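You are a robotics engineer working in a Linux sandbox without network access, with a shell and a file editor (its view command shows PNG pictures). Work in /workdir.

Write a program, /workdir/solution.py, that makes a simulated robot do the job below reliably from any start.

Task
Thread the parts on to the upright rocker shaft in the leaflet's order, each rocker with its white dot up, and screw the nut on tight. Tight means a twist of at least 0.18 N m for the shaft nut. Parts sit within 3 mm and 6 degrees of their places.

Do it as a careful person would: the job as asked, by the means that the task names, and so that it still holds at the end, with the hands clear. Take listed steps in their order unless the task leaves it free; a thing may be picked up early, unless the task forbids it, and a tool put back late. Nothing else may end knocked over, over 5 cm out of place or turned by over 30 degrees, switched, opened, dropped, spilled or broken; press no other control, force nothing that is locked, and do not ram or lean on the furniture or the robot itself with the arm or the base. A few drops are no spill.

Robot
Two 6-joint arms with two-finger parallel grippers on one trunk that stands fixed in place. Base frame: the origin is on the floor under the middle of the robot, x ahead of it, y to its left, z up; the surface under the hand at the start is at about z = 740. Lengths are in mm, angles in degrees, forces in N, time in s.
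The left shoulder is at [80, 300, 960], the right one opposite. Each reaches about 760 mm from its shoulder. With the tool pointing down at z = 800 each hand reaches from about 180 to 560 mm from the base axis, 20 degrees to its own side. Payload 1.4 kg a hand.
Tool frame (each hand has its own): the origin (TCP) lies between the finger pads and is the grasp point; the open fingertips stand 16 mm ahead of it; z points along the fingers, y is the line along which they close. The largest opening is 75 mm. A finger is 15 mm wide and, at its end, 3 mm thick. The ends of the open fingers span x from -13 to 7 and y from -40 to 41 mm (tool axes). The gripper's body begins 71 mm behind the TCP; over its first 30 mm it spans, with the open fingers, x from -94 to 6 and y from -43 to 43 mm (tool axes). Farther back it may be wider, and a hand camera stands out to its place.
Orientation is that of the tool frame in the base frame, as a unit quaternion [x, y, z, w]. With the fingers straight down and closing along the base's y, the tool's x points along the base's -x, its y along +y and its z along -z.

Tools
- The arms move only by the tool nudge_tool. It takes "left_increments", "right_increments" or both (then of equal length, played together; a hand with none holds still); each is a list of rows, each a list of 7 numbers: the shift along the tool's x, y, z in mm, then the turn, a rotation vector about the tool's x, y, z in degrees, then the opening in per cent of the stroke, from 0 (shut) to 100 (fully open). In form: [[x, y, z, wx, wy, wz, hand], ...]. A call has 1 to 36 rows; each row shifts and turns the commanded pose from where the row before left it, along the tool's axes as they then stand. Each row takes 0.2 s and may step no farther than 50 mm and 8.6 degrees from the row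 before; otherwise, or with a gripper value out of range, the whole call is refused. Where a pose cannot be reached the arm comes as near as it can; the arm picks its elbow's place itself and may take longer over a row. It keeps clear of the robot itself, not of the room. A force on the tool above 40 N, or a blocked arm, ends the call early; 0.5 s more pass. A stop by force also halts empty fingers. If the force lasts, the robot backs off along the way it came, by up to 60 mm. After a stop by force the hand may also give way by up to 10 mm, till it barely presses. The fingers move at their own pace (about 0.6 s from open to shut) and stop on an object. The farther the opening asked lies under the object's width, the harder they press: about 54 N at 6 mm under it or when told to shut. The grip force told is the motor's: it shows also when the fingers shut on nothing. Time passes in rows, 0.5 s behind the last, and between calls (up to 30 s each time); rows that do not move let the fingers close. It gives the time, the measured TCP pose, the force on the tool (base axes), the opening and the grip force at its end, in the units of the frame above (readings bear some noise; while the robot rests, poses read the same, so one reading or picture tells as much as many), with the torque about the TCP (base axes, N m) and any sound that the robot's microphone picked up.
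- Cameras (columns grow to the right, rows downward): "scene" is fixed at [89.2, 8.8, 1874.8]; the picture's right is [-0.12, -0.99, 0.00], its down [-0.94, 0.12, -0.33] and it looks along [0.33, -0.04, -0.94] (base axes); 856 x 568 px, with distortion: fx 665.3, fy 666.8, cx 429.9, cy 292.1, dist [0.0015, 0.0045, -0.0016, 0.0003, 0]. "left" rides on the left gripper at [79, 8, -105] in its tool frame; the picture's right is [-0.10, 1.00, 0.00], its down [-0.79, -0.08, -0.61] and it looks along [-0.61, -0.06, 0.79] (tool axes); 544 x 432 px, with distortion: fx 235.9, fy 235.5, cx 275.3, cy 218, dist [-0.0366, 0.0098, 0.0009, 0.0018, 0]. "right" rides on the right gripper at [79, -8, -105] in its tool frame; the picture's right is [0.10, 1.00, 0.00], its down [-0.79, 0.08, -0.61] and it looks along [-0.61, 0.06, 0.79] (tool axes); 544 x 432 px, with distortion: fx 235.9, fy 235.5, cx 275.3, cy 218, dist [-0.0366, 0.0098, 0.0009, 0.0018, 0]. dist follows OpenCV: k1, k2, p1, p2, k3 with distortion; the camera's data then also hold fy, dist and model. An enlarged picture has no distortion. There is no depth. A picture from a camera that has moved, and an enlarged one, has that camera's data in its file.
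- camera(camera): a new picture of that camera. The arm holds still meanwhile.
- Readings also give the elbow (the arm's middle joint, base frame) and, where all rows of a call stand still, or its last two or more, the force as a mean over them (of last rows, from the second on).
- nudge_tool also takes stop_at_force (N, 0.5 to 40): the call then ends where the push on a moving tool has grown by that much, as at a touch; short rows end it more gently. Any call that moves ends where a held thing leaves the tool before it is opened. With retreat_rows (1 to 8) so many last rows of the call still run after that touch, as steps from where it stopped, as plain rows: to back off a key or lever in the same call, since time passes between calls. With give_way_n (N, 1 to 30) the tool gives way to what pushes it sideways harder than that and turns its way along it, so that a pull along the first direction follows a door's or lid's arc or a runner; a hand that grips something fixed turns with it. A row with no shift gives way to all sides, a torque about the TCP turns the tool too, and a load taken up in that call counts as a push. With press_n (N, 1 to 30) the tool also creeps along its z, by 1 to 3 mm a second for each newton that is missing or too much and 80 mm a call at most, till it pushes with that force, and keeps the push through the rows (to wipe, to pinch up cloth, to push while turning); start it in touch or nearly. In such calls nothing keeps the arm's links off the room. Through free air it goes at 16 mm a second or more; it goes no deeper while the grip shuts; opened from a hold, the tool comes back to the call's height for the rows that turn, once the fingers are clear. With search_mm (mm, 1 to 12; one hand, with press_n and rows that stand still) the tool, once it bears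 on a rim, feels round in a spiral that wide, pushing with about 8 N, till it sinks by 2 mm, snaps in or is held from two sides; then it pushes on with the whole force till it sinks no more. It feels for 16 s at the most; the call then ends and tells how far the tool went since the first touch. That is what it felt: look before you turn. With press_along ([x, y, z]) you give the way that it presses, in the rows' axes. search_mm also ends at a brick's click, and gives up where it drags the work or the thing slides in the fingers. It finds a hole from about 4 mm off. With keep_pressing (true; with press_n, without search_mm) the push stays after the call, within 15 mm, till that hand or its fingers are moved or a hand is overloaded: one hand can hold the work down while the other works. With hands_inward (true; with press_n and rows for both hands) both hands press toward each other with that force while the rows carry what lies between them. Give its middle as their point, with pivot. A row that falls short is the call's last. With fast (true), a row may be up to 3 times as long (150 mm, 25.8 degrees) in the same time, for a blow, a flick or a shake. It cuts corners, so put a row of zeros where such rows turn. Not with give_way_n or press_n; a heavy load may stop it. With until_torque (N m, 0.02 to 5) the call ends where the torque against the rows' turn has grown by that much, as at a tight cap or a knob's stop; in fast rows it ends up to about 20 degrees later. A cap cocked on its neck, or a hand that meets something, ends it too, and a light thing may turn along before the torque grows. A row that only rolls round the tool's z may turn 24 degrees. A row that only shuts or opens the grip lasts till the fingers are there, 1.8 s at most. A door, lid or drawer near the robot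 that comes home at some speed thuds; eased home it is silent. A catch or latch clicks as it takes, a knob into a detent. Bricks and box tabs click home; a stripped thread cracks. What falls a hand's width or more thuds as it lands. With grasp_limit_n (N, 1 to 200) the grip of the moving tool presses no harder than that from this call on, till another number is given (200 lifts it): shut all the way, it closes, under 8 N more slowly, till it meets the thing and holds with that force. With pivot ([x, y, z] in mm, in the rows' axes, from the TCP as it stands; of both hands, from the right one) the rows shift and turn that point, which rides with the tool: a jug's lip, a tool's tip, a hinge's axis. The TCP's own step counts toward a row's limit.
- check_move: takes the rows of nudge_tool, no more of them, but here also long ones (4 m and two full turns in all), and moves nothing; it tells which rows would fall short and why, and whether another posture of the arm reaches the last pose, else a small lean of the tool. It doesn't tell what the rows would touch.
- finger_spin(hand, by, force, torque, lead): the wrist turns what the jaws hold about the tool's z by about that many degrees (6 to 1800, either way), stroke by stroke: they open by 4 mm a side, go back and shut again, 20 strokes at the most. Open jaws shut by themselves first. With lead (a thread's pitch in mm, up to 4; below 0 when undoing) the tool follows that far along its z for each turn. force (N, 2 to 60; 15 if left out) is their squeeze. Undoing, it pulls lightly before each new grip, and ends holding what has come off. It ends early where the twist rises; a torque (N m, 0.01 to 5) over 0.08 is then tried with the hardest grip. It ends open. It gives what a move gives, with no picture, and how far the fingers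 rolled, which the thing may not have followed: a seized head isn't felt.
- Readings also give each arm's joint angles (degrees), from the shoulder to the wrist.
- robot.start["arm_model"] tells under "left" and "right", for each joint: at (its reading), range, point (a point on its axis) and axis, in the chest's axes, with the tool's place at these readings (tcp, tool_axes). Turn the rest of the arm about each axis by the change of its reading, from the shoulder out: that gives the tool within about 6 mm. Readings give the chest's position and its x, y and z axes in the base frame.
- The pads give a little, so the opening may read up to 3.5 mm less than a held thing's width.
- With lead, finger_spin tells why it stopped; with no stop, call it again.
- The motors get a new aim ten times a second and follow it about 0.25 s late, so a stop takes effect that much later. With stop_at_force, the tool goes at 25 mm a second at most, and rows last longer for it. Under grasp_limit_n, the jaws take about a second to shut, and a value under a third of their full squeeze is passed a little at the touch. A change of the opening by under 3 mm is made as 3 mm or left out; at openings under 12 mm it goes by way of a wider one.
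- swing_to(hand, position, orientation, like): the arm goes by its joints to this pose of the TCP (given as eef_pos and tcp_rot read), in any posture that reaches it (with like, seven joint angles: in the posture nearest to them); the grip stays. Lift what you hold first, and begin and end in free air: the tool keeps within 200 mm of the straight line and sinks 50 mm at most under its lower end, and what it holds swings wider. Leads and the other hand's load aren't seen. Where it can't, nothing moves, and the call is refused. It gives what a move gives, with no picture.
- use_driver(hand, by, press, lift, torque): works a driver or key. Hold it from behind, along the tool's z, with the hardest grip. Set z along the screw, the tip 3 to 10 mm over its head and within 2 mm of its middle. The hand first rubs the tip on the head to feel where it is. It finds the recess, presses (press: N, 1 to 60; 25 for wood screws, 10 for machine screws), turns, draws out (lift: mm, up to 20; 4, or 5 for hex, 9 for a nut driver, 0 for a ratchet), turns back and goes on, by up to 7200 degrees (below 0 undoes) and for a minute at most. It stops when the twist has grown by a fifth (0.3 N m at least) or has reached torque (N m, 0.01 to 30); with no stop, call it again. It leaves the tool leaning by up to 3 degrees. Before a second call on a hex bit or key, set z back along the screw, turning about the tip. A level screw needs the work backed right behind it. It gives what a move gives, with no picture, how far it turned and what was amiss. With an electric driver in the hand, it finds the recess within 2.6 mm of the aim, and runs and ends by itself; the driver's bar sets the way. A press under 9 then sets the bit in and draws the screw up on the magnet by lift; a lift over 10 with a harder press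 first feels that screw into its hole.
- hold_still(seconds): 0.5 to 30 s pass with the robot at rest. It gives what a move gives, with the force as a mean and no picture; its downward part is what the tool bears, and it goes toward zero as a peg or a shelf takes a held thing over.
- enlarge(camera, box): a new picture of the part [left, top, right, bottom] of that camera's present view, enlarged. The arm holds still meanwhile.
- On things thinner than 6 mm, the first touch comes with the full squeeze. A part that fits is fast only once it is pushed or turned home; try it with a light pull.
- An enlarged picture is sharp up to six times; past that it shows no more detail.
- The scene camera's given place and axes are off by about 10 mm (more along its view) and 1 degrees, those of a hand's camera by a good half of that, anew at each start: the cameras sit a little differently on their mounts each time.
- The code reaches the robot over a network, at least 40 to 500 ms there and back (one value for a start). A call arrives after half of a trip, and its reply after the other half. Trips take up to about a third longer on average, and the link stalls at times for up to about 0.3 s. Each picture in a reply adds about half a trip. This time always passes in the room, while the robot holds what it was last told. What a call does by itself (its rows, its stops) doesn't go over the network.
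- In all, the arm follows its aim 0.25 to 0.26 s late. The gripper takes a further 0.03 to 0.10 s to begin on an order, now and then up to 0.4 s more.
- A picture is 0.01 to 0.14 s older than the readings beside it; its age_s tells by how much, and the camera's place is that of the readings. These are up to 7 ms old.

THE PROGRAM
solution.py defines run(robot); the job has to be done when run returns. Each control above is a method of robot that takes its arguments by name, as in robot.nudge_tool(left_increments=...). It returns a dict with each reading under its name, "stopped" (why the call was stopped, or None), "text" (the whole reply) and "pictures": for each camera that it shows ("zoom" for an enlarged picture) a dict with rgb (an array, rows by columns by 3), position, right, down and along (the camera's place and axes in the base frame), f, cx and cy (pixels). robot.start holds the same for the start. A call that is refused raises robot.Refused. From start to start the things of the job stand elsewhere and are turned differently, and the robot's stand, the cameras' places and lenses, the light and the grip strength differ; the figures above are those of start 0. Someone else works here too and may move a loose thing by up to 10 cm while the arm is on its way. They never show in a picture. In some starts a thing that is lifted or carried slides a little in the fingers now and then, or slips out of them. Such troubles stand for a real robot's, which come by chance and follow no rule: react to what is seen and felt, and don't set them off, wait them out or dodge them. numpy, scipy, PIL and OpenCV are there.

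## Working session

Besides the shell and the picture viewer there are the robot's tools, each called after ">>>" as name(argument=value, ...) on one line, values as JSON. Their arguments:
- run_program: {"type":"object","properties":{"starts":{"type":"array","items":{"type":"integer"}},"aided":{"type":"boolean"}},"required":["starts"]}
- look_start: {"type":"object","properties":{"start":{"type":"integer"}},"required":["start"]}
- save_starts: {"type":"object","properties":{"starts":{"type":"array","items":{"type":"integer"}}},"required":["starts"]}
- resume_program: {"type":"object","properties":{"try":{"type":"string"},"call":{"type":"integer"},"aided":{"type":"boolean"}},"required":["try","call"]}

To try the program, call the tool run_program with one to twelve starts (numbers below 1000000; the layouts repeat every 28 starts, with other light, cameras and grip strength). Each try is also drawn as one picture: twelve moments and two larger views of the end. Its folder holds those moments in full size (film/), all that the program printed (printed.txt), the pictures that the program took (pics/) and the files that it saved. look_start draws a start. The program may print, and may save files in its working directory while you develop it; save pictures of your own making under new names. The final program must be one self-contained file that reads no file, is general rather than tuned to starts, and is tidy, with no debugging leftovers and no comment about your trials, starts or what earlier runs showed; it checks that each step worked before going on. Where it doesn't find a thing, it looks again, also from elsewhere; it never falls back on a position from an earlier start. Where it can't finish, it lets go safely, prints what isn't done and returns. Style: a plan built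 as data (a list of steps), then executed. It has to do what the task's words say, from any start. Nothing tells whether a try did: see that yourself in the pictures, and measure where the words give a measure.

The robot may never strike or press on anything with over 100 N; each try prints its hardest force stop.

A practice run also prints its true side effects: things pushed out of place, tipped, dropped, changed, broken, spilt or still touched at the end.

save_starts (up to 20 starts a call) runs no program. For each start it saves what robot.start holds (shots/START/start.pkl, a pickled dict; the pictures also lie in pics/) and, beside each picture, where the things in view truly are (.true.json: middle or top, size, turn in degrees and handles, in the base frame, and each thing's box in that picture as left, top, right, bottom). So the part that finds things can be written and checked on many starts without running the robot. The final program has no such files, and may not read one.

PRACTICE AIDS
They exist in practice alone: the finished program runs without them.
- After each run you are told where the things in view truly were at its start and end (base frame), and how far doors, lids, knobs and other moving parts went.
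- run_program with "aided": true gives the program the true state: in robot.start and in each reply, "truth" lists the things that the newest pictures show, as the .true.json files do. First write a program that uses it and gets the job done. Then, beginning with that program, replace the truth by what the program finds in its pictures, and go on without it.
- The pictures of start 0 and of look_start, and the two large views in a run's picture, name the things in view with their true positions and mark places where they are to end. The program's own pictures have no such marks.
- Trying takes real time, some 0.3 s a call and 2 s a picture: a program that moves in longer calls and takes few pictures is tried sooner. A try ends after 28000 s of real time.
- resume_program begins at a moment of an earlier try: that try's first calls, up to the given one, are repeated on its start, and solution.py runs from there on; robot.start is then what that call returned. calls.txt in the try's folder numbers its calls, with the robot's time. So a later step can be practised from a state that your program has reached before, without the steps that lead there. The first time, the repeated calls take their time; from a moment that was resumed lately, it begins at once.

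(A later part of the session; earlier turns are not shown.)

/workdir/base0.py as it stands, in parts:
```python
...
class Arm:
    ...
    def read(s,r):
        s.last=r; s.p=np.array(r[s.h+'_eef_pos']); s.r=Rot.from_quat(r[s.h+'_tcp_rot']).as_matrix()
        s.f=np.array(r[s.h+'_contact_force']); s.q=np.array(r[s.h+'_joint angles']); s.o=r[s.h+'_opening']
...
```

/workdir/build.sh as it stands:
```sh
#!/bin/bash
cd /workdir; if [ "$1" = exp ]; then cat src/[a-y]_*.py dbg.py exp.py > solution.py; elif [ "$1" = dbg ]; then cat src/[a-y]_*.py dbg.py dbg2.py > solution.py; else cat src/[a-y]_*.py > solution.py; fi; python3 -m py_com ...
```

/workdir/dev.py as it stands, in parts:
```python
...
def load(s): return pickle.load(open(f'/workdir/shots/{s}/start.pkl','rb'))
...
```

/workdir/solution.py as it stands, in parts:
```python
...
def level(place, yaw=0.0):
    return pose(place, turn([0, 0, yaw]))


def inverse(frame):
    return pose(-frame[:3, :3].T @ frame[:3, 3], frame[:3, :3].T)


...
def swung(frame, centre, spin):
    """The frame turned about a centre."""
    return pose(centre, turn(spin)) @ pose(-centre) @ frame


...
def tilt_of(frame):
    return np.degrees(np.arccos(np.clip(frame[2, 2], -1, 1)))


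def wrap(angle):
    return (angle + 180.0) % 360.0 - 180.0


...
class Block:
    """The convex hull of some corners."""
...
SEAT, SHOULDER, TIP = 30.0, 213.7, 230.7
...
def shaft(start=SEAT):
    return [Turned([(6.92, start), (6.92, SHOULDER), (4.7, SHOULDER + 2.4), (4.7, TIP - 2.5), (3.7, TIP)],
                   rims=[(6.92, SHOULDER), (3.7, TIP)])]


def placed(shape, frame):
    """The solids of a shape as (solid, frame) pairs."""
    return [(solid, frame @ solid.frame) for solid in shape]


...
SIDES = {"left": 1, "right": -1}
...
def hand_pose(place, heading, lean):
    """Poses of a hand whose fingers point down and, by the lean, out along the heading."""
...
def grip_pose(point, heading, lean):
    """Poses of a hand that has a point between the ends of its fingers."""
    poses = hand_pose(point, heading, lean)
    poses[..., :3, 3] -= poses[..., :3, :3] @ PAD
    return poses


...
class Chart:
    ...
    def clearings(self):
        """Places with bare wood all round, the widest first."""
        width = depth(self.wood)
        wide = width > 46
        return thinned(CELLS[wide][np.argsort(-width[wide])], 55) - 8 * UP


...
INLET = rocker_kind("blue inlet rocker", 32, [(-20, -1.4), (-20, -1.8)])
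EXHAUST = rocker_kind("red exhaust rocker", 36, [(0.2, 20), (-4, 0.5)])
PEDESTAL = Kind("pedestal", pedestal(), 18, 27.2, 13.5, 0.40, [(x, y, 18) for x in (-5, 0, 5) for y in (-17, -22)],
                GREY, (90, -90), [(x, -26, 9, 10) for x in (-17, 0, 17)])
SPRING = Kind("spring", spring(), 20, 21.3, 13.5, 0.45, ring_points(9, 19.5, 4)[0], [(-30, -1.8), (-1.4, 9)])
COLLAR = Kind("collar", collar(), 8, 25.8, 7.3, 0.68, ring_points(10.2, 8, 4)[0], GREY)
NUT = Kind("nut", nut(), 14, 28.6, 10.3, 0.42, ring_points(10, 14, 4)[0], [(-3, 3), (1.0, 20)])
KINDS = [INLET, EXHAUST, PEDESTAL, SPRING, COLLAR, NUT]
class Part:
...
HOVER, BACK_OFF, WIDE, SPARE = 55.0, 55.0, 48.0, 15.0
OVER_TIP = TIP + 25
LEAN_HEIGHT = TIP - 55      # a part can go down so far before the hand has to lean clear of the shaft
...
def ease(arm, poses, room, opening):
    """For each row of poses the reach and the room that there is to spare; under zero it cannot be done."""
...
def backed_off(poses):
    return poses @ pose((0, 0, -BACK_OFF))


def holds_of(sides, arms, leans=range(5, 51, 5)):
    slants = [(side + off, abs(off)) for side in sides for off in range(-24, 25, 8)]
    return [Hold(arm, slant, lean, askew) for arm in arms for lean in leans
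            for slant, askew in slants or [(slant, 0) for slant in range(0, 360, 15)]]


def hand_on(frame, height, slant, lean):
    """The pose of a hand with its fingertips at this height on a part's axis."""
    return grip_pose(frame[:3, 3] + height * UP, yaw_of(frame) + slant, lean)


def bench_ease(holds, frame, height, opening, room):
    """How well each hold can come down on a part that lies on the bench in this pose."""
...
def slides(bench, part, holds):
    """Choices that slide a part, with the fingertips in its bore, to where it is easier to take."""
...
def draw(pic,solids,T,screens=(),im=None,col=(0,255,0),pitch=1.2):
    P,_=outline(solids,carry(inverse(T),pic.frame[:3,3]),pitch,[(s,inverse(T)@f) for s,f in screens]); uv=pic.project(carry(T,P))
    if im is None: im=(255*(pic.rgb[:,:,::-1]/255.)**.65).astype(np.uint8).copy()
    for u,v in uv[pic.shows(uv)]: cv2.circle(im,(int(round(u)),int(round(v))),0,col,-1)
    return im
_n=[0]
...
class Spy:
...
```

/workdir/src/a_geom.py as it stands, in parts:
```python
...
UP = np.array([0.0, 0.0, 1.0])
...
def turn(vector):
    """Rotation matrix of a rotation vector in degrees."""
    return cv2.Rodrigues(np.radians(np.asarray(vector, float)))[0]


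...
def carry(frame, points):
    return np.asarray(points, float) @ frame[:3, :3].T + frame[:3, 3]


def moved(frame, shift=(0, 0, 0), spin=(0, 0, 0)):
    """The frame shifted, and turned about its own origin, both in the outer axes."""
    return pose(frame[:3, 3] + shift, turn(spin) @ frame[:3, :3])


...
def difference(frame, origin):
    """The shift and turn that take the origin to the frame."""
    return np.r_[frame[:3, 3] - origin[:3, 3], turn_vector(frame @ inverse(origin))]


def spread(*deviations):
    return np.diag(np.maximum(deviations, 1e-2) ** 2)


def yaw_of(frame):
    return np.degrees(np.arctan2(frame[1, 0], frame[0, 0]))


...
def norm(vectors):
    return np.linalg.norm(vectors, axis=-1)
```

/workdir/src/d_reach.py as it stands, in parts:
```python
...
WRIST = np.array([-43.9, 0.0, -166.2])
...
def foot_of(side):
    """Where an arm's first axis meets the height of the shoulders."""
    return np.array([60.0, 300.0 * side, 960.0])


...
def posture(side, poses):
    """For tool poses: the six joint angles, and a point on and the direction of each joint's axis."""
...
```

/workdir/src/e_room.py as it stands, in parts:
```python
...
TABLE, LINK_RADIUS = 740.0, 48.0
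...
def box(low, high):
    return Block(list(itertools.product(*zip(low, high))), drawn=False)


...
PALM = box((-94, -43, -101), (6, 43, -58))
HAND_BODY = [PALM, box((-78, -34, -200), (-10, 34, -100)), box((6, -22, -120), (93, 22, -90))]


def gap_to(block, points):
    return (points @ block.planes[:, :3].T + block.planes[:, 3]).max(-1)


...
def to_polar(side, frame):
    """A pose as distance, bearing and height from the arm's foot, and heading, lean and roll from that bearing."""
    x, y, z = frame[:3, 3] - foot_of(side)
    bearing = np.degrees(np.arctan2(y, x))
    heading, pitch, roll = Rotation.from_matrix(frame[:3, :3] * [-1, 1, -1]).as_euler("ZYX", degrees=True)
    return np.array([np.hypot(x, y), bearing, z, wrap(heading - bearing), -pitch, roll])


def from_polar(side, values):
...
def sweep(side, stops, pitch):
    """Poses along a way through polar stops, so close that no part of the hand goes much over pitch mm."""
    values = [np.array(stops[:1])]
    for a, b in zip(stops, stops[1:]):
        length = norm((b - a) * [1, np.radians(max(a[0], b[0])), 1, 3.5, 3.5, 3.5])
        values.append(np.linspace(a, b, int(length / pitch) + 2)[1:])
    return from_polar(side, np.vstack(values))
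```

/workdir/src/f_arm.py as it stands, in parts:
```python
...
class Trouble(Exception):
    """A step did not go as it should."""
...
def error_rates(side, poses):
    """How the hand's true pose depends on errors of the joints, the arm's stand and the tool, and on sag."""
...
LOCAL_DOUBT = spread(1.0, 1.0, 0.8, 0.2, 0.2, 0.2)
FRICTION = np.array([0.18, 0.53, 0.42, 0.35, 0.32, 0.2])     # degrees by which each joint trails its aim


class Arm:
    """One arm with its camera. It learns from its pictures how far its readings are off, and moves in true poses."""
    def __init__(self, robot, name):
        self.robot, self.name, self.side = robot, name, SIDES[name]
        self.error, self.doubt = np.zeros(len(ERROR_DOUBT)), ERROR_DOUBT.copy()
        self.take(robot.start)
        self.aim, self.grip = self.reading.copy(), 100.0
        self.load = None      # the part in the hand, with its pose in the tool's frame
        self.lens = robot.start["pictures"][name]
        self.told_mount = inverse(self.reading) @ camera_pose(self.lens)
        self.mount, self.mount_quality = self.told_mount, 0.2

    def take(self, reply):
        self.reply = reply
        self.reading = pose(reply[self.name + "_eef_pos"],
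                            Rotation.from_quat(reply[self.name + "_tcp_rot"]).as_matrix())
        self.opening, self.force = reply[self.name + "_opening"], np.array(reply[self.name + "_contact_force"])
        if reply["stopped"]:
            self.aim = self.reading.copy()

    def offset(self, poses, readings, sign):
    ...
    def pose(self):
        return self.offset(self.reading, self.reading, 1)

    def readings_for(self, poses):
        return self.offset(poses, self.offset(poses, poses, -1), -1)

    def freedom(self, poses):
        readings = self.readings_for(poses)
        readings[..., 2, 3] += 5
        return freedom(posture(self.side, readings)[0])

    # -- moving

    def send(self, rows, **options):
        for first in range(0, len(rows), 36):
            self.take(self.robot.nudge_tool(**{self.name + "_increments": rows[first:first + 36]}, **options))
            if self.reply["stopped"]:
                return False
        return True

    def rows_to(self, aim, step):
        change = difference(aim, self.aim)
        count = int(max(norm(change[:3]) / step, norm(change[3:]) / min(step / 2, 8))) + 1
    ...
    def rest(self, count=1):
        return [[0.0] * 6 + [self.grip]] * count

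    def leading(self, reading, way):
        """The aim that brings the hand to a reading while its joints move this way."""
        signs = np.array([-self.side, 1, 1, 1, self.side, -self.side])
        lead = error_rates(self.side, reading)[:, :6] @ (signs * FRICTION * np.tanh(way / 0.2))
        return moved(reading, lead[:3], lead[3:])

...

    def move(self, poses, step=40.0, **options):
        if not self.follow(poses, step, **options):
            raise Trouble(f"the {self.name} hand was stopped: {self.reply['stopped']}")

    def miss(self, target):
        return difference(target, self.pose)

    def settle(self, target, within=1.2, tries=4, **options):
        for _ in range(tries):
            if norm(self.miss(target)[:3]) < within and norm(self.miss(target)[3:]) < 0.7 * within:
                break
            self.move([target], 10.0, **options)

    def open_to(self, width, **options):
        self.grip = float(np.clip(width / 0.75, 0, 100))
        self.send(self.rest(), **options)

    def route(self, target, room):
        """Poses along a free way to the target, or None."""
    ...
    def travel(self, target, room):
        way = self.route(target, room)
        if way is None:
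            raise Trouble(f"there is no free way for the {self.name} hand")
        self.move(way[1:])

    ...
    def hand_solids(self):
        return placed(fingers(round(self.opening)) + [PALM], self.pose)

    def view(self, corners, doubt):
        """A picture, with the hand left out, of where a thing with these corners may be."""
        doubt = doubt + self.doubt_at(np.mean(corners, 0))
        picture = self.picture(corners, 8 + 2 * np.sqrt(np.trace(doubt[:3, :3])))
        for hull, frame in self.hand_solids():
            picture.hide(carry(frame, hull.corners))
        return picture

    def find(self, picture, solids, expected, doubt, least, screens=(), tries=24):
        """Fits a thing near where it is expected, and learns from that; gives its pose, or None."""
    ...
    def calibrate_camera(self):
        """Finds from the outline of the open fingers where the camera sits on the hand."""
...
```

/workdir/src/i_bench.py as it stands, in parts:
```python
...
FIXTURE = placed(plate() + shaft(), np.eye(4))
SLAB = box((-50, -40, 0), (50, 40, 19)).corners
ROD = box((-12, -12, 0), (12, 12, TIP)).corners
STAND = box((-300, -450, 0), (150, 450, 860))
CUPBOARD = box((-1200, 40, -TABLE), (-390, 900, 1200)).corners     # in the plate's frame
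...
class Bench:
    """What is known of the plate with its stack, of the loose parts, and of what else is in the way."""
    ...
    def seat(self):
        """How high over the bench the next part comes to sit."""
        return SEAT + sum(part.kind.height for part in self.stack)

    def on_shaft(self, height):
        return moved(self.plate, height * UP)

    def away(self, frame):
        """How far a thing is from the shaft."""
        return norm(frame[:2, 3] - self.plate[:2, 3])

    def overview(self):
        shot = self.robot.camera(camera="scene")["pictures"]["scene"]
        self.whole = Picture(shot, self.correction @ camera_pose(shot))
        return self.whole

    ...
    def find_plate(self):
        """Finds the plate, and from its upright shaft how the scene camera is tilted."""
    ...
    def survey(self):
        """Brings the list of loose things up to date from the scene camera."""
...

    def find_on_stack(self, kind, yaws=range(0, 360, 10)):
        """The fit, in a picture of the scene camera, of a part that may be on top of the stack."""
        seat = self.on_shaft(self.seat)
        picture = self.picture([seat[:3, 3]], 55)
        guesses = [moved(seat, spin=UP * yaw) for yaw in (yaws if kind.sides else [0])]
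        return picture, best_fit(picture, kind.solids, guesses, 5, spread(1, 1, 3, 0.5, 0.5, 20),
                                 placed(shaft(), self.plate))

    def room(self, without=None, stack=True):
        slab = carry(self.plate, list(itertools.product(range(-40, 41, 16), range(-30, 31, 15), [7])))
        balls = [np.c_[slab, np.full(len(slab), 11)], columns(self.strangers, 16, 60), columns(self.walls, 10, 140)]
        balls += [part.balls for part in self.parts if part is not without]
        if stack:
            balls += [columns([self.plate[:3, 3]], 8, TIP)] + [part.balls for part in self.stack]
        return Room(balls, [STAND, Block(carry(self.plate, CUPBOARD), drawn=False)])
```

View /workdir/view/a.png

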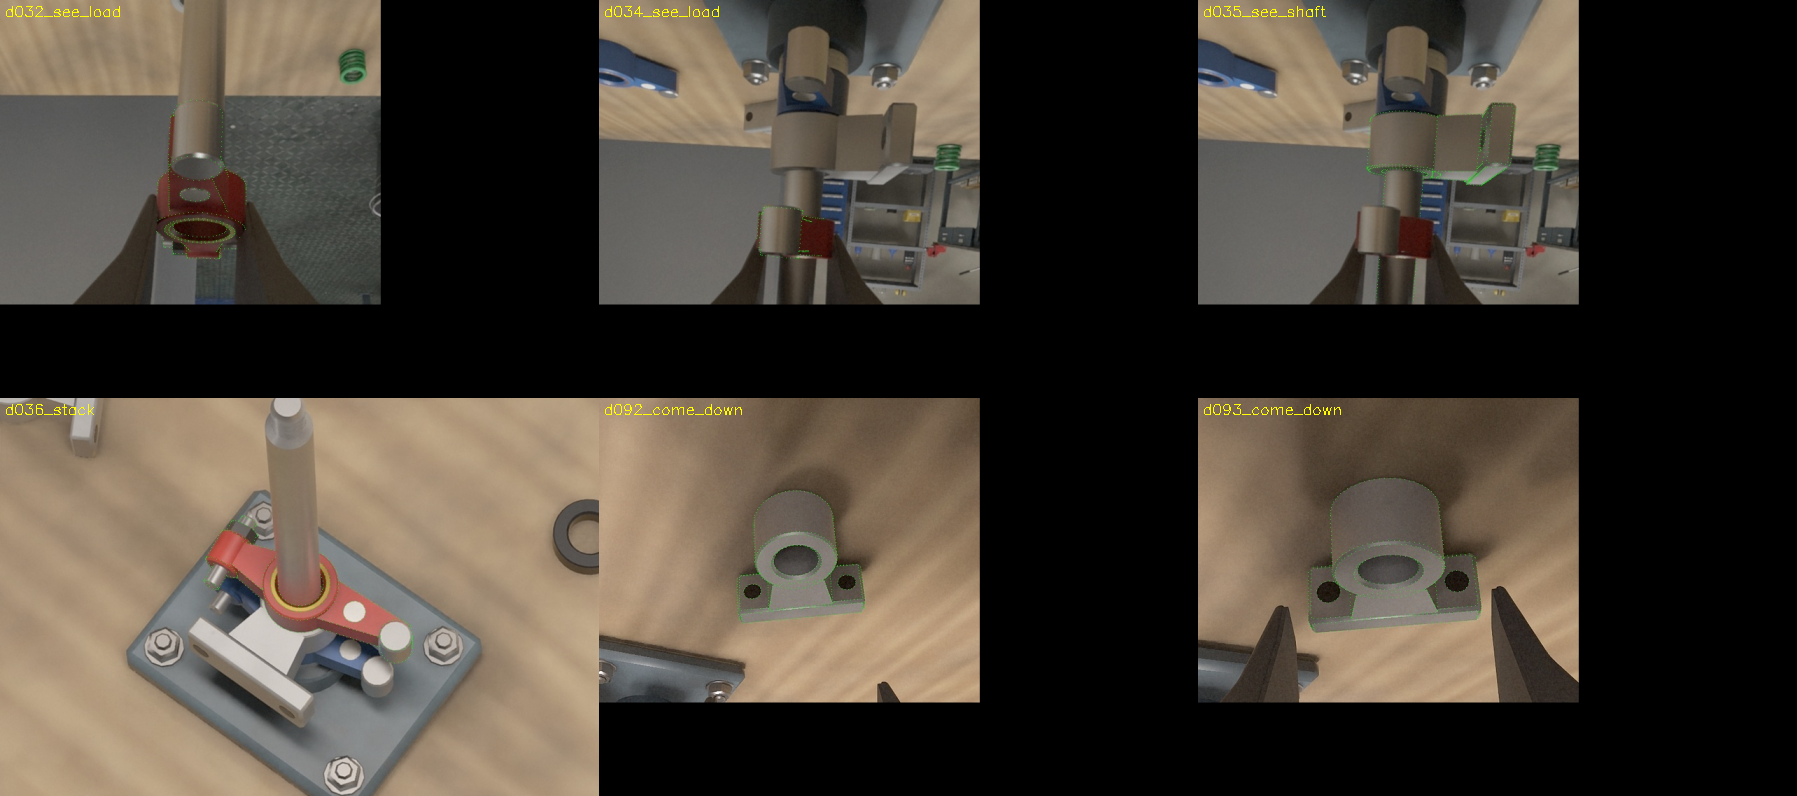

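```bash
cd /workdir && cp -r src src_v1 && python3 - <<'EOF'
import re
def sub(path,a,b):
    s=open(path).read(); assert s.count(a)==1,(path,a,s.count(a)); open(path,'w').write(s.replace(a,b))
f='src/f_arm.py'
sub(f,'''FRICTION = np.array([0.18, 0.53, 0.42, 0.35, 0.32, 0.2])     # degrees by which each joint trails its aim
''','''

def friction(side, reading):
    """Degrees by which each joint trails its aim; at the shoulder that grows with the reach."""
    reach = norm((carry(reading, WRIST) - foot_of(side))[:2])
    return np.array([0.22, 0.0018 * reach, 0.38, 0.33, 0.35, 0.25])
''')
sub(f,'''        self.take(robot.start)
        self.aim, self.grip = self.reading.copy(), 100.0
''','''        self.adrift = True        # the robot's own aim is not known exactly
        self.ways = np.zeros(6)   # the way each joint went last
        self.take(robot.start)
        self.aim, self.grip = self.reading.copy(), 100.0
''')
sub(f,'''        self.load = None      # the part''','''        self.load = None          # the part''')
sub(f,'''        if reply["stopped"]:
            self.aim = self.reading.copy()
''','''        self.adrift |= bool(reply["stopped"]) or any("out of reach" in key for key in reply)
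''')
sub(f,'''            if self.reply["stopped"]:
                return False
        return True
''','''            if self.reply["stopped"]:
                break
        if self.adrift:
            self.aim = self.reading.copy()
        return not self.reply["stopped"]
''')
s=open(f).read(); a=s.index('    def leading('); b=s.index('    def move(')
s=s[:a]+'''    def leading(self, reading):
        """The aim that brings the hand to a reading against the friction of the joints."""
        signs = np.array([-self.side, 1, 1, 1, self.side, -self.side])
        lead = error_rates(self.side, reading)[:, :6] @ (signs * self.ways * friction(self.side, reading))
        return moved(reading, lead[:3], lead[3:])

    def follow(self, poses, step=40.0, free=True, **options):
        """Goes through true poses; False after a stop. A free move also shows where the robot's own aim lies."""
        readings = self.readings_for(np.array(poses))
        rows = []
        for reading, way in zip(readings, np.diff(posture(self.side, np.array([self.reading, *readings]))[0], axis=0)):
            self.ways = np.clip(self.ways + way / 0.12, -1, 1)
            rows += self.rows_to(self.leading(reading), step)
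        if not self.send(rows + self.rest(), **options):
            return False
        if free:
            lag = difference(self.leading(self.reading), self.aim) * (1.0 if self.adrift else 0.3)
            self.aim, self.adrift = moved(self.aim, lag[:3], lag[3:]), False
        return True

'''+s[b:]
open(f,'w').write(s)
sub(f,'''    def settle(self, target, within=1.2, tries=4, **options):
        for _ in range(tries):
            if norm(self.miss(target)[:3]) < within and norm(self.miss(target)[3:]) < 0.7 * within:
                break
            self.move([target], 10.0, **options)
''','''    def settle(self, target, within=(1.5, 1.5, 1.5)):
        """Tries until the hand is about so near the target along x, y and z."""
        for _ in range(5):
            if norm(self.miss(target)[:3] / within) < 1:
                return
            self.move([target], 10.0)
        if norm(self.miss(target)[:3] / within) > 4:
            raise Trouble(f"the {self.name} hand does not get to its place")
''')
sub('src/i_bench.py','STAND = box((-300, -450, 0), (150, 450, 860))','STAND = box((-300, -450, 0), (166, 450, 885))')
sub('src/a_geom.py','''def yaw_of(frame):''','''def turned_spread(yaw, *deviations):
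    """A spread along level axes that are turned by this yaw."""
    axes = np.kron(np.eye(2), turn(UP * yaw))
    return axes @ spread(*deviations) @ axes.T


def yaw_of(frame):''')
EOF
cat t24.py
```

```text
# offline planning over all layouts, from the truth
from dev import *
class FakeRobot:
    def __init__(s,d): s.start=d
NAME={'exhaust rocker':EXHAUST,'inlet rocker':INLET,'shaft pedestal':PEDESTAL,'end collar':COLLAR,'shaft nut':NUT,'spacer spring':SPRING}
ORDER=[INLET,PEDESTAL,EXHAUST,SPRING]*2+[INLET,PEDESTAL,EXHAUST,COLLAR,NUT]
def setup(s):
    d=load(s); d.setdefault('stopped',None); r=FakeRobot(d); arms=[Arm(r,n) for n in SIDES]; b=Bench(r); b.plate=tplate(s) if s!=23 else level([373,-345,740],-135)
    T={}
    for c in ('scene','left','right'):
        for t in truth(s,c):
            if t['name'] in NAME: T[tuple(t['centre'])]=t
    b.parts=[Part(NAME[t['name']],tpose(t)) for t in T.values()]
    b.top=Chart(Picture(d['pictures']['scene'])).top
    return arms,b
def clearings(b):
    g=carry(b.plate@level([0,0,0],90),list(itertools.product(range(-150,130,6),range(-290,226,6),[0]))); B=np.vstack([p.balls for p in b.parts])
    w=(norm(g[:,None,:2]-B[:,:2])-B[:,3]).min(1); d=norm(g-b.plate[:3,3]); ok=(w>46)&(d>120)&(d<290)
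    return list(thinned(g[ok][np.argsort(-w[ok])],55))
if __name__=='__main__':
  for s in map(int,sys.argv[1:]):
    arms,b=setup(s); out=[]; t0=time.time()
    for k in ORDER:
        for _ in range(5):
            ps=[p for p in b.parts if p.kind is k]
            if not ps: out.append('?'); break
            b.clearings=clearings(b)
            try: m,how,part,h,c=choose(b,arms,ps)
            except Trouble as e: out.append('XXX'+k.name[:3]+str([p.frame[:2,3] for p in ps])); b.parts.remove(ps[0]); break
            if isinstance(c,Course):
                e=bench_ease([h],part.frame,k.grip_height,WIDE,b.room(without=part))[0]
                out.append(f"{h.arm.name[0]}{h.lean}/{min(c.merit,e):.0f}"+(f'd{c.drop}' if c.drop else '')+('' if len(b.stack)<9 or c.lean==h.lean else 'R')); b.parts.remove(part); break
            out.append(f'[{h.arm.name[0]}{h.lean}'+('S' if how=='slide' else '')+f'/{m:.1f}'+']'); part.frame=c
        b.stack.append(Part(k,b.on_shaft(b.seat)))
    print(s,*out,round(time.time()-t0))
```

```bash
cd /workdir && python3 - <<'EOF'
def sub(path,a,b):
    s=open(path).read(); assert s.count(a)==1,(path,a,s.count(a)); open(path,'w').write(s.replace(a,b))
sub('src/i_bench.py','STAND = box((-300, -450, 0), (166, 450, 885))\n','')
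sub('src/i_bench.py','[STAND, Block(carry(self.plate, CUPBOARD), drawn=False)]','[Block(carry(self.plate, CUPBOARD), drawn=False)]')
sub('src/e_room.py','''HAND_BODY = [PALM, box((-78, -34, -200), (-10, 34, -100)), box((6, -22, -120), (93, 22, -90))]
''','''CAMERA = box((6, -22, -120), (93, 22, -90))
HAND_BODY = [PALM, CAMERA, box((-78, -34, -200), (-10, 34, -100))]
TRUNK = box((-300, -460, 0), (168, 460, 885))
''')
sub('src/f_arm.py','''    def freedom(self, poses):
        readings = self.readings_for(poses)
        readings[..., 2, 3] += 5
        return freedom(posture(self.side, readings)[0])
''','''    def freedom(self, poses):
        """For each pose the degrees left to the end of a joint, or the millimetres left to the robot's trunk."""
        readings = self.readings_for(poses)
        camera = np.einsum("nij,mj->nmi", readings[:, :3, :3], CAMERA.corners) + readings[:, None, :3, 3]
        readings[:, 2, 3] += 5
        return np.minimum(freedom(posture(self.side, readings)[0]), gap_to(TRUNK, camera).min(1))
''')
s=open('src/i_bench.py').read(); a=s.index('    def find_on_stack('); b=s.index('    def room(')
s=s[:a]+'''    def find_on_shaft(self, kind):
        """The part of this kind that the scene camera shows on the shaft over the stack, or None."""
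        self.overview()
        for height in np.r_[self.seat, np.arange(self.seat + 20, TIP - 5, 30)]:
            centre = self.on_shaft(height)
            picture = self.picture([centre[:3, 3]], 55)
            guesses = [moved(centre, rise * UP, yaw * UP) for yaw in (range(0, 360, 10) if kind.sides else [0])
                       for rise in ([0] if height == self.seat else [-10, 0, 10])]
            fit = best_fit(picture, kind.solids, guesses, 3, spread(0.7, 0.7, 4, 1, 1, 20),
                           placed(shaft(), self.plate))
            rise = fit.frame[2, 3] - TABLE
            if fit.quality > kind.least and self.away(fit.frame) < 2.5 and rise > self.seat - 3:
                return Part(kind, moved(self.on_shaft(rise), spin=UP * (yaw_of(fit.frame) - yaw_of(centre))))
        return None

'''+s[b:]
open('src/i_bench.py','w').write(s)
EOF
cat > src/k_job.py <<'EOF'


# ---------------------------------------------------------------- the job

PLATE_VIEWS = [(0, 170, 170, 10), (-40, 150, 230, 25), (40, 150, 230, 25), (0, 110, 245, 35)]
FULL, LIGHT, GUIDING, TURNING = 200, 6, 15, 30     # grips, N
PITCH, TIGHT = 1.5, 0.25


def steps_between(start, end, pitch):
    return np.linspace(start, end, int(np.max(np.abs(np.subtract(end, start)) / pitch)) + 2)[1:]


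class Job:
    def __init__(self, robot):
        self.robot, self.bench = robot, Bench(robot)
        self.arms = [Arm(robot, name) for name in SIDES]
        self.newest = None     # the part that is on the shaft but not yet known to sit in its place

    # -- getting ready

    def clear_view(self):
        for arm in self.arms:
            start = to_polar(arm.side, arm.pose)
            stops = [start, [*start[:2], 50, 0, 35, 0], [230, start[1], 50, 0, 20, 0], self.parking(arm)]
            arm.move(sweep(arm.side, np.array(stops), 28.0)[1:])

    @staticmethod
    def parking(arm):
        return np.array([230, 80 * arm.side, 50, 0, 20, 0])

    def park(self, arm):
        spot = from_polar(arm.side, self.parking(arm))[0]
        if norm(arm.miss(spot)[:3]) > 50:
            arm.travel(spot, self.bench.room())

    def find_shaft(self):
        self.bench.find_plate()
        self.bench.survey()

    def calibrate_arms(self):
        for arm in self.arms:
            self.calibrate(arm)
            self.park(arm)

    def calibrate(self, arm):
        """Looks at the plate and its shaft from several sides to learn how far the arm's readings are off."""
        plate, room = self.bench.plate, self.bench.room()
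        corners = carry(plate, np.vstack([SLAB, ROD]))
        sightings = 0
        for slant, distance, height, lean in PLATE_VIEWS:
            heading = to_polar(arm.side, plate)[1] + slant
            places = [plate[:3, 3] + turn(UP * heading) @ [-distance - more, 0, height] for more in range(0, 200, 20)]
            views = hand_pose(places, heading, lean)
            views = views[ease(arm, views[:, None], room, 75) > 6]
            if len(views) and arm.route(views[0], room) is not None:
                arm.travel(views[0], room)
                if sightings < 2:
                    arm.calibrate_camera()
                exact = spread(*np.zeros(6))
                sightings += arm.find(arm.view(corners, exact), FIXTURE, plate, exact, 0.45, (), 60) is not None
        if not sightings:
            raise Trouble(f"the {arm.name} hand's camera does not find the plate")

    def make_room(self):
        """Slides parts that lie hard by the shaft into the open before the stack stands in the way."""
        for part in [part for part in self.bench.parts if self.bench.away(part.frame) < 70]:
            choices = slides(self.bench, part, holds_of(part.kind.sides, self.arms))
            choice = max(choices, key=lambda choice: choice.merit, default=None)
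            if choice and choice.merit > 0:
                self.slide(choice)
                self.bench.survey()

    # -- on the bench

    def come_down(self, choice, height, opening):
        """Brings the fingertips on to the axis of a loose part, looking at it twice on the way."""
        part, (arm, slant, lean, _) = choice.part, choice.hold
        kind, room = part.kind, self.bench.room(without=part)
        arm.open_to(WIDE, grasp_limit_n=FULL)
        arm.travel(hand_on(part.frame, height + HOVER, slant, lean), self.bench.room())
        self.bench.parts.remove(part)
        for above, doubt in ((16, spread(6, 6, 0.5, 0.3, 0.3, 3)), (0, spread(1, 1, 0.5, 0.3, 0.3, 1))):
            frame = arm.find(arm.view(part.corners, doubt), kind.solids, part.frame, doubt, kind.least)
            if frame is None:
                raise Trouble(f"the {kind.name} is not where it lay")
            part.frame = level(frame[:3, 3], yaw_of(frame if kind.sides else part.frame))
            if bench_ease([choice.hold], part.frame, height, opening, room)[0] < -4:
                raise Trouble(f"the {kind.name} lies otherwise than it did")
            if arm.opening > opening + 5:
                arm.open_to(opening)
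            arm.move([hand_on(part.frame, height + above, slant, lean)], 10.0)
        arm.settle(hand_on(part.frame, height, slant, lean), (2.0, 2.0, 1.5))

    def pick(self, choice):
        arm = choice.hold.arm
        self.come_down(choice, choice.part.kind.grip_height, WIDE)
        self.take_hold(arm, choice.part, FULL)
        arm.move([moved(arm.pose, HOVER * UP)], 12.0)
        self.check_load(arm)

    @staticmethod
    def take_hold(arm, part, force):
        kind, held = part.kind, inverse(arm.pose) @ part.frame
        held[1, 3] = -held[1, 2] * kind.grip_height
        arm.open_to(0, grasp_limit_n=force)
        if not kind.width - 5 < arm.opening < kind.width + 3:
            raise Trouble(f"the fingers have not got the {kind.name} by its hub")
        arm.load = Part(kind, held)

    @staticmethod
    def check_load(arm):
        if arm.opening < arm.load.kind.width - 8:
            raise Trouble(f"the {arm.load.kind.name} has left the fingers")

    def see_load(self, arm, also=(), screens=()):
        """Measures how the part sits in the hand; gives the picture, which takes in some more points."""
        self.check_load(arm)
        kind, heading = arm.load.kind, yaw_of(arm.pose) + 180
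        picture = arm.picture(np.vstack([carry(arm.pose, arm.load.corners), *also]), 10)
        expected = arm.pose @ arm.load.frame
        expected = moved(expected, -arm.pose[:3, 1] * carry(arm.load.frame, kind.grip_height * UP)[1])
        screens = arm.hand_solids() + list(screens)
        for slip in (1, 3):
            doubt = turned_spread(heading, 2 * slip, 0.3, 2 * slip, 1, 5 * slip, 5 * slip)
            fit = locate(picture, kind.solids, expected, doubt, screens, 40 * slip)
            if fit.quality > 0.5:
                break
        if fit.quality < 0.3:
            raise Trouble(f"the {kind.name} is not to be made out in the hand")
        arm.load.frame = inverse(arm.pose) @ fit.frame
        return picture

    @staticmethod
    def bearing_at(arm, frame):
        """The pose of the hand that has its load in this pose."""
        return frame @ inverse(arm.load.frame)

    def lay_down(self, arm, place):
        arm.travel(self.bearing_at(arm, moved(place, HOVER * UP)), self.bench.room())
        self.see_load(arm)
        arm.move([self.bearing_at(arm, moved(place, 6 * UP))], 12.0)
        arm.move([self.bearing_at(arm, moved(place, -1 * UP))], 3.0, free=False)
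        self.let_go(arm, WIDE)
        arm.move([moved(arm.pose, HOVER * UP)], 12.0)

    @staticmethod
    def let_go(arm, opening):
        arm.load = None
        arm.open_to(opening)

    def lay(self, choice):
        self.pick(choice)
        self.lay_down(choice.hold.arm, choice.goal)
        self.park(choice.hold.arm)

    def slide(self, choice):
        part, (arm, slant, lean, _) = choice.part, choice.hold
        self.come_down(choice, part.kind.height + 1, 0)
        end = level([*choice.goal[:2, 3], part.frame[2, 3]], yaw_of(part.frame))
        arm.move([hand_on(frame, part.kind.height + 1, slant, lean) for frame in
                  (pose(place, end[:3, :3]) for place in steps_between(part.frame[:3, 3], end[:3, 3], 8))], 10.0)
        arm.move([moved(arm.pose, HOVER * UP)], 10.0)
        self.park(arm)

    def fetch(self, kind):
        """Gets a part of this kind into a hand, in a hold that can take it to its seat."""
        for _ in range(6):
            self.bench.survey()
            parts = [part for part in self.bench.parts if part.kind is kind]
            if not parts:
                self.bench.strangers = []
                raise Trouble(f"no {kind.name} is to be seen")
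            choice = choose(self.bench, self.arms, parts)
            if choice.how == "take":
                self.pick(choice)
                return choice.hold, choice.goal
            getattr(self, choice.how)(choice)
        raise Trouble(f"no good hold on a {kind.name} was found")

    # -- on the shaft

    def see_shaft(self, arm, height):
        """Measures the load and, about this height, the shaft; gives the place of the shaft's foot as it seems."""
        bench = self.bench
        centre = bench.on_shaft(height)
        below = [moved(centre, rise * UP)[:3, 3] for rise in (-45, 0)]
        picture = self.see_load(arm, below, placed(shaft(), bench.plate))
        solids = placed(shaft(bench.seat), bench.plate)
        if height < bench.seat + 40:
            solids += bench.stack[-1].solids if bench.stack else placed(plate(), bench.plate)
        solids = [(solid, inverse(centre) @ frame) for solid, frame in solids]
        screens = arm.hand_solids() + Part(arm.load.kind, arm.pose @ arm.load.frame).solids
        frame = arm.find(picture, solids, centre, spread(*np.zeros(6)), 0.3, screens, 8)
        if frame is None:
            raise Trouble("the shaft is not to be made out")
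        return frame[:3, 3] - height * UP

    def aim_at_tip(self, arm, heading):
        """Brings the load just over the tip; gives its pose there, taken down to the shaft's foot."""
        foot = self.bench.plate[:3, 3]
        arm.travel(self.bearing_at(arm, level(foot + OVER_TIP * UP, self.yaw_for(arm, heading))), self.bench.room())
        for height in (10, 4):
            foot = self.see_shaft(arm, TIP)
            target = self.bearing_at(arm, level(foot + (TIP + height) * UP, self.yaw_for(arm, heading)))
            if arm.freedom(target[None])[0] < -4:
                raise Trouble(f"the {arm.load.kind.name} has turned in the fingers")
            arm.move([target], 6.0)
        arm.settle(target, (1.5, 1.5, 6))
        return level(foot, self.yaw_for(arm, heading))

    @staticmethod
    def yaw_for(arm, heading):
        """The yaw that the load has when it is level and the hand has this heading."""
        return heading + 90 - np.degrees(np.arctan2(arm.load.frame[1, 1], arm.load.frame[1, 0]))

    def lower(self, arm, foot, height, step, slack):
        """Takes the load down the shaft to a height, and checks that it has got there."""
        target = self.bearing_at(arm, moved(foot, height * UP))
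        start = arm.pose[2, 3] - target[2, 3]
        arm.move([moved(target, rise * UP) for rise in steps_between(start, 0, step)], step + 3, free=False)
        if arm.miss(target)[2] < -slack:
            arm.move([moved(target, 0.8 * arm.miss(target)[2] * UP)], step + 3, free=False)
        self.check_load(arm)
        if arm.miss(target)[2] < -slack:
            raise Trouble(f"the {arm.load.kind.name} does not go down the shaft")

    def lean_back(self, arm, frame, lean):
        """Lets the load, which the shaft keeps level, turn between the fingers while the hand leans further."""
        start = self.bearing_at(arm, frame)
        centre = frame[:3, 3] + arm.load.kind.grip_height * UP
        angles = steps_between(0, to_polar(arm.side, start)[4] - lean, 3.0)
        poses = [swung(start, centre, start[:3, 1] * angle) for angle in angles]
        arm.open_to(0, grasp_limit_n=LIGHT)
        arm.move(poses, 7.0, free=False)
        arm.load.frame = inverse(poses[-1]) @ frame
        arm.open_to(0, grasp_limit_n=GUIDING)

    def swing(self, arm, frame, angle):
        arm.move([self.bearing_at(arm, moved(frame, spin=UP * part)) for part in steps_between(0, angle, 5.0)],
                 12.0, free=False)

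    def leave_seat(self, arm):
        self.let_go(arm, arm.load.kind.width + 14)
        arm.move([backed_off(arm.pose)], 10.0)
        self.park(arm)

    def thread(self, kind):
        bench = self.bench
        (arm, _, lean, _), course = self.fetch(kind)
        foot = self.aim_at_tip(arm, course.first)
        self.lower(arm, foot, TIP - 9, 3.0, 5.0)
        middle = max(LEAN_HEIGHT, bench.seat + 3)
        self.lower(arm, foot, middle, 4.0, 6.0)
        if course.lean != lean:
            self.lean_back(arm, moved(foot, middle * UP), course.lean)
        if kind.sides:
            self.swing(arm, moved(foot, middle * UP), wrap(yaw_of(bench.plate) - yaw_of(foot)))
            foot = level(foot[:3, 3], yaw_of(bench.plate))
            for above in (course.drop + 16, course.drop + 5):
                self.lower(arm, foot, min(middle, bench.seat + above), 10.0, 8.0)
                foot = level(self.see_shaft(arm, bench.seat), yaw_of(foot))
        self.lower(arm, foot, bench.seat + course.drop + 0.5, 4.0, 6.0)
        self.leave_seat(arm)

    def is_threaded(self, kind):
        self.newest = self.bench.find_on_shaft(kind)
        if self.newest:
            self.bench.stack.append(Part(kind, level(self.bench.on_shaft(self.bench.seat)[:3, 3], yaw_of(self.newest.frame))))
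        return self.newest is not None

    def screw_on(self, kind):
        bench = self.bench
        (arm, _, lean, _), course = self.fetch(kind)
        foot = self.aim_at_tip(arm, course.first)
        self.lower(arm, foot, TIP - 6, 2.0, 5.0)
        headings = course.first + np.arange(-60, 61, 3.0)
        reach = arm.freedom(grip_pose(foot[:3, 3] + (TIP + 3) * UP, headings, lean))
        low, high = headings[reach > 1][[0, -1]]
        self.swing(arm, moved(foot, (TIP - 7) * UP), low - course.first)
        height = TIP - 7
        self.let_go(arm, 44)
        for _ in range(30):
            centre = foot[:3, 3] + (height + kind.grip_height) * UP
            way = grip_pose(centre, steps_between(low, high, 7.5), lean)
            arm.move(way, 16.0)
            arm.settle(way[-1])
            arm.open_to(0, grasp_limit_n=TURNING)
            free = arm.follow(grip_pose(centre - UP, steps_between(high, low, 5.0), lean), 12.0, free=False,
                              until_torque=TIGHT)
            arm.open_to(44)
            height = max(bench.seat, height - PITCH * (high - low) / 360)
            if not free and height < bench.seat + 2:
                break
        arm.move([backed_off(arm.pose)], 10.0)
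        self.park(arm)

    # -- when a step fails

    def recover(self):
        for arm in self.arms:
            if arm.load and arm.opening > 10 and self.bench.away(arm.pose) > 30:
                self.lay_down(arm, level(self.bench.clearings[0], self.yaw_for(arm, to_polar(arm.side, level(self.bench.clearings[0]))[1])))
            self.let_go(arm, WIDE)
            if self.bench.away(arm.pose) < 30:
                arm.move([backed_off(arm.pose)], 10.0)
            elif arm.pose[2, 3] < TABLE + HOVER:
                arm.move([moved(arm.pose, HOVER * UP)], 10.0)
            self.park(arm)


Step = namedtuple("Step", "name act check things", defaults=(None, ()))
ORDER = [INLET, PEDESTAL, EXHAUST, SPRING] * 2 + [INLET, PEDESTAL, EXHAUST, COLLAR]
PLAN = [Step("clear the scene camera's view", Job.clear_view),
        Step("find the shaft", Job.find_shaft),
        Step("calibrate the arms", Job.calibrate_arms),
        Step("make room round the shaft", Job.make_room),
        *(Step(f"thread on a {kind.name}", Job.thread, Job.is_threaded, [kind]) for kind in ORDER),
        Step("screw the nut on tight", Job.screw_on, None, [NUT])]
TRIES = 3


def carry_out(job, step):
    for _ in range(TRIES):
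        try:
            step.act(job, *step.things)
            if step.check is None:
                return True
        except Trouble as trouble:
            print(f"{step.name}: {trouble}")
            job.recover()
        if step.check and step.check(job, *step.things):
            return True
    return False


def run(robot):
    job = Job(robot)
    for number, step in enumerate(PLAN):
        if not carry_out(job, step):
            print("Not done:", ", ".join(step.name for step in PLAN[number:]))
            return
EOF
cat > dbg2.py <<'EOF'


# ---- tracing (development only)
import traceback, base64, builtins
_spy=[None]
def log(*a):
    _spy[0].f.write(' '.join(str(x) for x in a)+'\n'); _spy[0].f.flush()
def print(*a):
    builtins.print(f'[{_spy[0].n}]',*a); log('## PRINT',*a)
def near_truth(place,r=60,low=700):
    T=getattr(_spy[0],'truth',None) or []
    return [(t['name'][:3],*t['centre'],t['yaw'],t.get('tilt')) for t in sorted(T,key=lambda t:t['centre'][2]) if norm(np.array(t['centre'][:2])-place[:2])<r and t['centre'][2]>low and 'yaw' in t]
_locate=locate
def locate(picture,solids,prior,doubt,screens=(),tries=24,pitch=1.0):
    t=time.process_time(); fit=_locate(picture,solids,prior,doubt,screens,tries,pitch)
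    who=traceback.extract_stack(limit=4); who=[w.name for w in who if w.name not in('locate','find','wrapped')][-1]
    extra=''
    if who=='see_load':
        tr=[t for t in near_truth(fit.frame[:3,3],30) if abs(t[3]-fit.frame[2,3]-8)<9]; extra=f'yaw {yaw_of(fit.frame):.1f} z {fit.frame[2,3]:.1f} tilt {tilt_of(fit.frame):.1f} true {[(t[3:]) for t in tr]}'
    log(f'# fit d{_n[0]+1:03d} {who} q{fit.quality:.2f} d',difference(fit.frame,prior).round(1),extra)
    im=draw(picture,solids,fit.frame,screens); _n[0]+=1; cv2.imwrite(f'd{_n[0]:03d}_{who}.jpg',im); return fit
_choose=choose
def choose(bench,arms,parts,*a):
    t=time.process_time(); c=_choose(bench,arms,parts,*a)
    log('## choice',c.how,c.part.kind.name,c.part.frame[:2,3].round(),round(yaw_of(c.part.frame)),c.hold.arm.name,c.hold[1:],f'm{c.merit:.1f}',tuple(np.round(c.goal,1).tolist()) if c.how=='take' else (c.goal[:2,3].round(),round(yaw_of(c.goal))),f'cpu{time.process_time()-t:.1f}'); return c
_identify=identify
def identify(picture,place,screens=()):
    p=_identify(picture,place,screens); log('## lump',place[:2],p and (p.kind.name,p.frame[:2,3].round(),round(yaw_of(p.frame)),round(tilt_of(p.frame)))); return p
_bf=best_fit
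def best_fit(picture,solids,guesses,reach,doubt,screens=(),pitch=1.2):
    fit=_bf(picture,solids,guesses,reach,doubt,screens,pitch); who=traceback.extract_stack(limit=2)[0].name
    if who not in('identify','find_plate'):
        _n[0]+=1; log(f'# best d{_n[0]:03d} {who} q{fit.quality:.2f}',fit.frame[:3,3].round(1),f'yaw {yaw_of(fit.frame):.1f} tilt {tilt_of(fit.frame):.1f}'); cv2.imwrite(f'd{_n[0]:03d}_{who}.jpg',draw(picture,solids,fit.frame,screens))
    return fit
_fos=Bench.find_on_shaft
def fos(self,kind,*a):
    p=_fos(self,kind,*a); log('## stack',kind.name,p and difference(p.frame,self.on_shaft(self.seat)).round(1)[[2,5]],'truth',[(t[0],*t[3:]) for t in near_truth(self.plate[:3,3],45,760)]); return p
Bench.find_on_shaft=fos
_follow=Arm.follow
def follow(self,poses,step=40.0,free=True,**o):
    r=_follow(self,poses,step,free,**o); who=[w.name for w in traceback.extract_stack(limit=5) if w.name not in('follow','move','travel','settle')][-1]
    log('   >',who,'miss',self.miss(poses[-1]).round(1),'free %.0f'%self.freedom(np.array(poses)).min()); return r
Arm.follow=follow
_cc=Arm.calibrate_camera
def cc(self):
    _cc(self); log('## mount',round(self.mount_quality,2),difference(self.mount,self.told_mount))
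Arm.calibrate_camera=cc
def _plain(x):
    if isinstance(x,Part): return ('Part',x.kind.name,x.frame)
    if isinstance(x,list): return [_plain(y) for y in x]
    return x
def _rich(x):
    if isinstance(x,tuple) and x and isinstance(x[0],str) and x[0]=='Part': return Part([k for k in KINDS if k.name==x[1]][0],x[2])
    if isinstance(x,list): return [_rich(y) for y in x]
    return x
def dump_state(job,name):
    objs=[job,job.bench,*job.arms]
    S=[{k:_plain(v) for k,v in vars(o).items() if k not in('robot','bench','arms','whole','reply','lens','rng')} for o in objs]
    S[2]['lens'],S[3]['lens']=[dict(a.lens,rgb=a.lens['rgb']*0) for a in job.arms]
    import zlib; open(name,'wb').write(zlib.compress(pickle.dumps(S)))
_co=carry_out
def carry_out(job,step):
    i=[s is step for s in PLAN].index(True); log(f'## STEP {i} {step.name} at call {_spy[0].n}'); dump_state(job,f'state_{i:02d}_{_spy[0].n}.z')
    return _co(job,step)
RESUME=None
_run=run
def run(robot):
    if RESUME:
        import zlib; i,n,blob=RESUME; S=pickle.loads(zlib.decompress(base64.b64decode(blob)))
        robot.start.setdefault('pictures',{}); robot.start['pictures'].update(left=S[2]['lens'],right=S[3]['lens'])
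        if 'left_eef_pos' not in robot.start: robot.start.update({k:v for k,v in robot.hold_still(seconds=0.5).items() if k!='pictures'}); n+=1
    _spy[0]=Spy(robot); t=time.process_time()
    try:
        if RESUME:
            _spy[0].n=n; job=Job(_spy[0])
            for o,s in zip([job,job.bench,*job.arms],S): vars(o).update({k:_rich(v) for k,v in s.items()})
            job.bench.overview()
            if 'experiment' in globals(): experiment(job)
            else:
                for step in PLAN[i:]:
                    if not carry_out(job,step): print('Not done',step.name); break
        else: _run(_spy[0])
    except Exception: traceback.print_exc(limit=-4)
    pickle.dump(({a:b for a,b in robot.start.items() if a!='pictures'},_spy[0].rec),open('rec.pkl','wb'))
    print('cpu',round(time.process_time()-t))
EOF
cat > resume.sh <<'EOF'
#!/bin/bash
# resume.sh RUN STEP [expfile] : debug build that goes on from that step
cd /workdir; ./build.sh dbg; f=$(ls runs/$1*/state_$(printf %02d $2)_*.z | head -1); n=$(echo $f | sed 's/.*_\([0-9]*\)\.z/\1/')
echo "RESUME=($2,$n,'$(base64 -w0 $f)')" >> solution.py; [ -n "$3" ] && cat $3 >> solution.py; echo "resume $(dirname $f | xargs basename) call $n"
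EOF
chmod +x resume.sh; ./build.sh dbg; head -5 runs/020_start2/calls.txt
```

```text
1 5.7 s nudge_tool
2 11.4 s nudge_tool
3 11.7 s camera
4 12.3 s enlarge
5 14.0 s camera
```

>>> run_program(starts=[2,14], aided=true)

```text
start 2: the program ran to its end; ended at 849 s after 437 calls; force stops 0; side effects: none; picture: runs/022_start2/film.png
truly, at the start (base frame, mm): inlet rocker middle [512.0, 92.0, 747.0], turned 135.0 degrees; shaft pedestal middle [320.0, 188.0, 749.0], turned -82.0 degrees; exhaust rocker middle [274.0, -207.0, 747.0], turned 136.0 degrees; spacer spring middle [309.0, 36.0, 750.0], turned -92.0 degrees; inlet rocker middle [639.0, 214.0, 747.0], turned -34.0 degrees; shaft pedestal middle [296.0, -109.0, 749.0], turned 145.0 degrees; exhaust rocker middle [454.0, -214.0, 747.0], turned -167.0 degrees; spacer spring middle [291.0, 265.0, 750.0], turned -9.0 degrees; inlet rocker middle [500.0, -68.0, 747.0], turned 6.0 degrees; shaft pedestal middle [429.0, 177.0, 749.0], turned 31.0 degrees; exhaust rocker middle [534.0, -235.0, 747.0], turned -89.0 degrees; end collar middle [500.0, -15.0, 744.0], turned -62.0 degrees; shaft nut middle [579.0, 0.0, 747.0], turned -127.0 degrees; new nozzle middle [435.0, -330.0, 767.0], turned 90.0 degrees; new spacer middle [345.0, -330.0, 746.0], turned 90.0 degrees; rusty spacer middle [535.0, -330.0, 746.0], turned 90.0 degrees
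truly, at the end (base frame, mm): inlet rocker middle [406.0, 38.0, 909.0], turned -89.0 degrees; shaft pedestal middle [395.0, 40.0, 793.0], turned -91.0 degrees; exhaust rocker middle [405.0, 36.0, 809.0], turned -90.0 degrees; spacer spring middle [405.0, 40.0, 892.0], turned -127.0 degrees; inlet rocker middle [406.0, 38.0, 777.0], turned -89.0 degrees; shaft pedestal middle [395.0, 40.0, 859.0], turned -90.0 degrees; exhaust rocker middle [405.0, 36.0, 875.0], turned -90.0 degrees; spacer spring middle [405.0, 40.0, 826.0], turned -141.0 degrees; inlet rocker middle [406.0, 37.0, 843.0], turned -90.0 degrees; shaft pedestal middle [396.0, 40.0, 925.0], turned -89.0 degrees; exhaust rocker middle [405.0, 36.0, 941.0], turned -91.0 degrees; end collar middle [500.0, -15.0, 744.0], turned -62.0 degrees; shaft nut middle [579.0, 0.0, 747.0], turned -127.0 degrees; new spacer middle [345.0, -330.0, 746.0], turned 90.0 degrees; right spares cupboard door middle [479.0, 688.0, 920.0], turned to 0.0 degrees (shut 0.0, open 105.0)
truly, parts that move: right spares cupboard door turns from 0 (shut) to 105 (open) degrees: 0 at the start, 0 to 0 on the way, 0 at the end
[421] thread on a collar: there is no free way for the left hand
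[427] thread on a collar: there is no free way for the left hand
[433] thread on a collar: there is no free way for the left hand
[437] Not done: thread on a collar, screw the nut on tight
[437] cpu 82

start 14: the program ran to its end; ended at 946 s after 505 calls; force stops 0; side effects: none; picture: runs/022_start14/film.png
truly, at the start (base frame, mm): inlet rocker middle [425.0, 107.0, 747.0], turned -83.0 degrees; shaft pedestal middle [337.0, 206.0, 749.0], turned -60.0 degrees; exhaust rocker middle [534.0, -205.0, 747.0], turned 90.0 degrees; spacer spring middle [344.0, -184.0, 750.0], turned -28.0 degrees; inlet rocker middle [493.0, 160.0, 747.0], turned 56.0 degrees; shaft pedestal middle [532.0, -297.0, 749.0], turned 156.0 degrees; exhaust rocker middle [469.0, -164.0, 747.0], turned 67.0 degrees; spacer spring middle [314.0, 132.0, 750.0], turned 84.0 degrees; inlet rocker middle [619.0, -191.0, 747.0], turned -81.0 degrees; shaft pedestal middle [603.0, -111.0, 749.0], turned -89.0 degrees; exhaust rocker middle [333.0, -43.0, 747.0], turned 135.0 degrees; end collar middle [427.0, -335.0, 744.0], turned 37.0 degrees; shaft nut middle [502.0, 83.0, 747.0], turned -119.0 degrees; new spacer middle [395.0, -380.0, 746.0], turned 90.0 degrees; new nozzle middle [485.0, -380.0, 767.0], turned 90.0 degrees; rusty spacer middle [585.0, -380.0, 746.0], turned 90.0 degrees
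truly, at the end (base frame, mm): inlet rocker middle [456.0, -12.0, 777.0], turned -89.0 degrees; shaft pedestal middle [446.0, -9.0, 793.0], turned -95.0 degrees; exhaust rocker middle [455.0, -14.0, 875.0], turned -95.0 degrees; spacer spring middle [455.0, -10.0, 826.0], turned 22.0 degrees; inlet rocker middle [456.0, -12.0, 843.0], turned -90.0 degrees; shaft pedestal middle [446.0, -10.0, 925.0], turned -91.0 degrees; exhaust rocker middle [456.0, -14.0, 941.0], turned -90.0 degrees; spacer spring middle [455.0, -10.0, 892.0], turned -9.0 degrees; inlet rocker middle [456.0, -12.0, 909.0], turned -90.0 degrees; shaft pedestal middle [446.0, -10.0, 859.0], turned -90.0 degrees; exhaust rocker middle [456.0, -14.0, 809.0], turned -89.0 degrees; end collar middle [427.0, -335.0, 744.0], turned 37.0 degrees; shaft nut middle [502.0, 83.0, 747.0], turned -119.0 degrees; new spacer middle [395.0, -380.0, 746.0], turned 90.0 degrees; right spares cupboard door middle [529.0, 638.0, 920.0], turned to 0.0 degrees (shut 0.0, open 105.0)
truly, parts that move: right spares cupboard door turns from 0 (shut) to 105 (open) degrees: 0 at the start, 0 to 0 on the way, 0 at the end
[383] thread on a pedestal: the left hand was stopped: stopped in row 6 (left hand): the held thing left the tool; the commanded pose is now the measured one
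[473] thread on a collar: the collar is not where it lay
[486] thread on a collar: the collar is not where it lay
[499] thread on a collar: the collar is not where it lay
[505] Not done: thread on a collar, screw the nut on tight
[505] cpu 123
```

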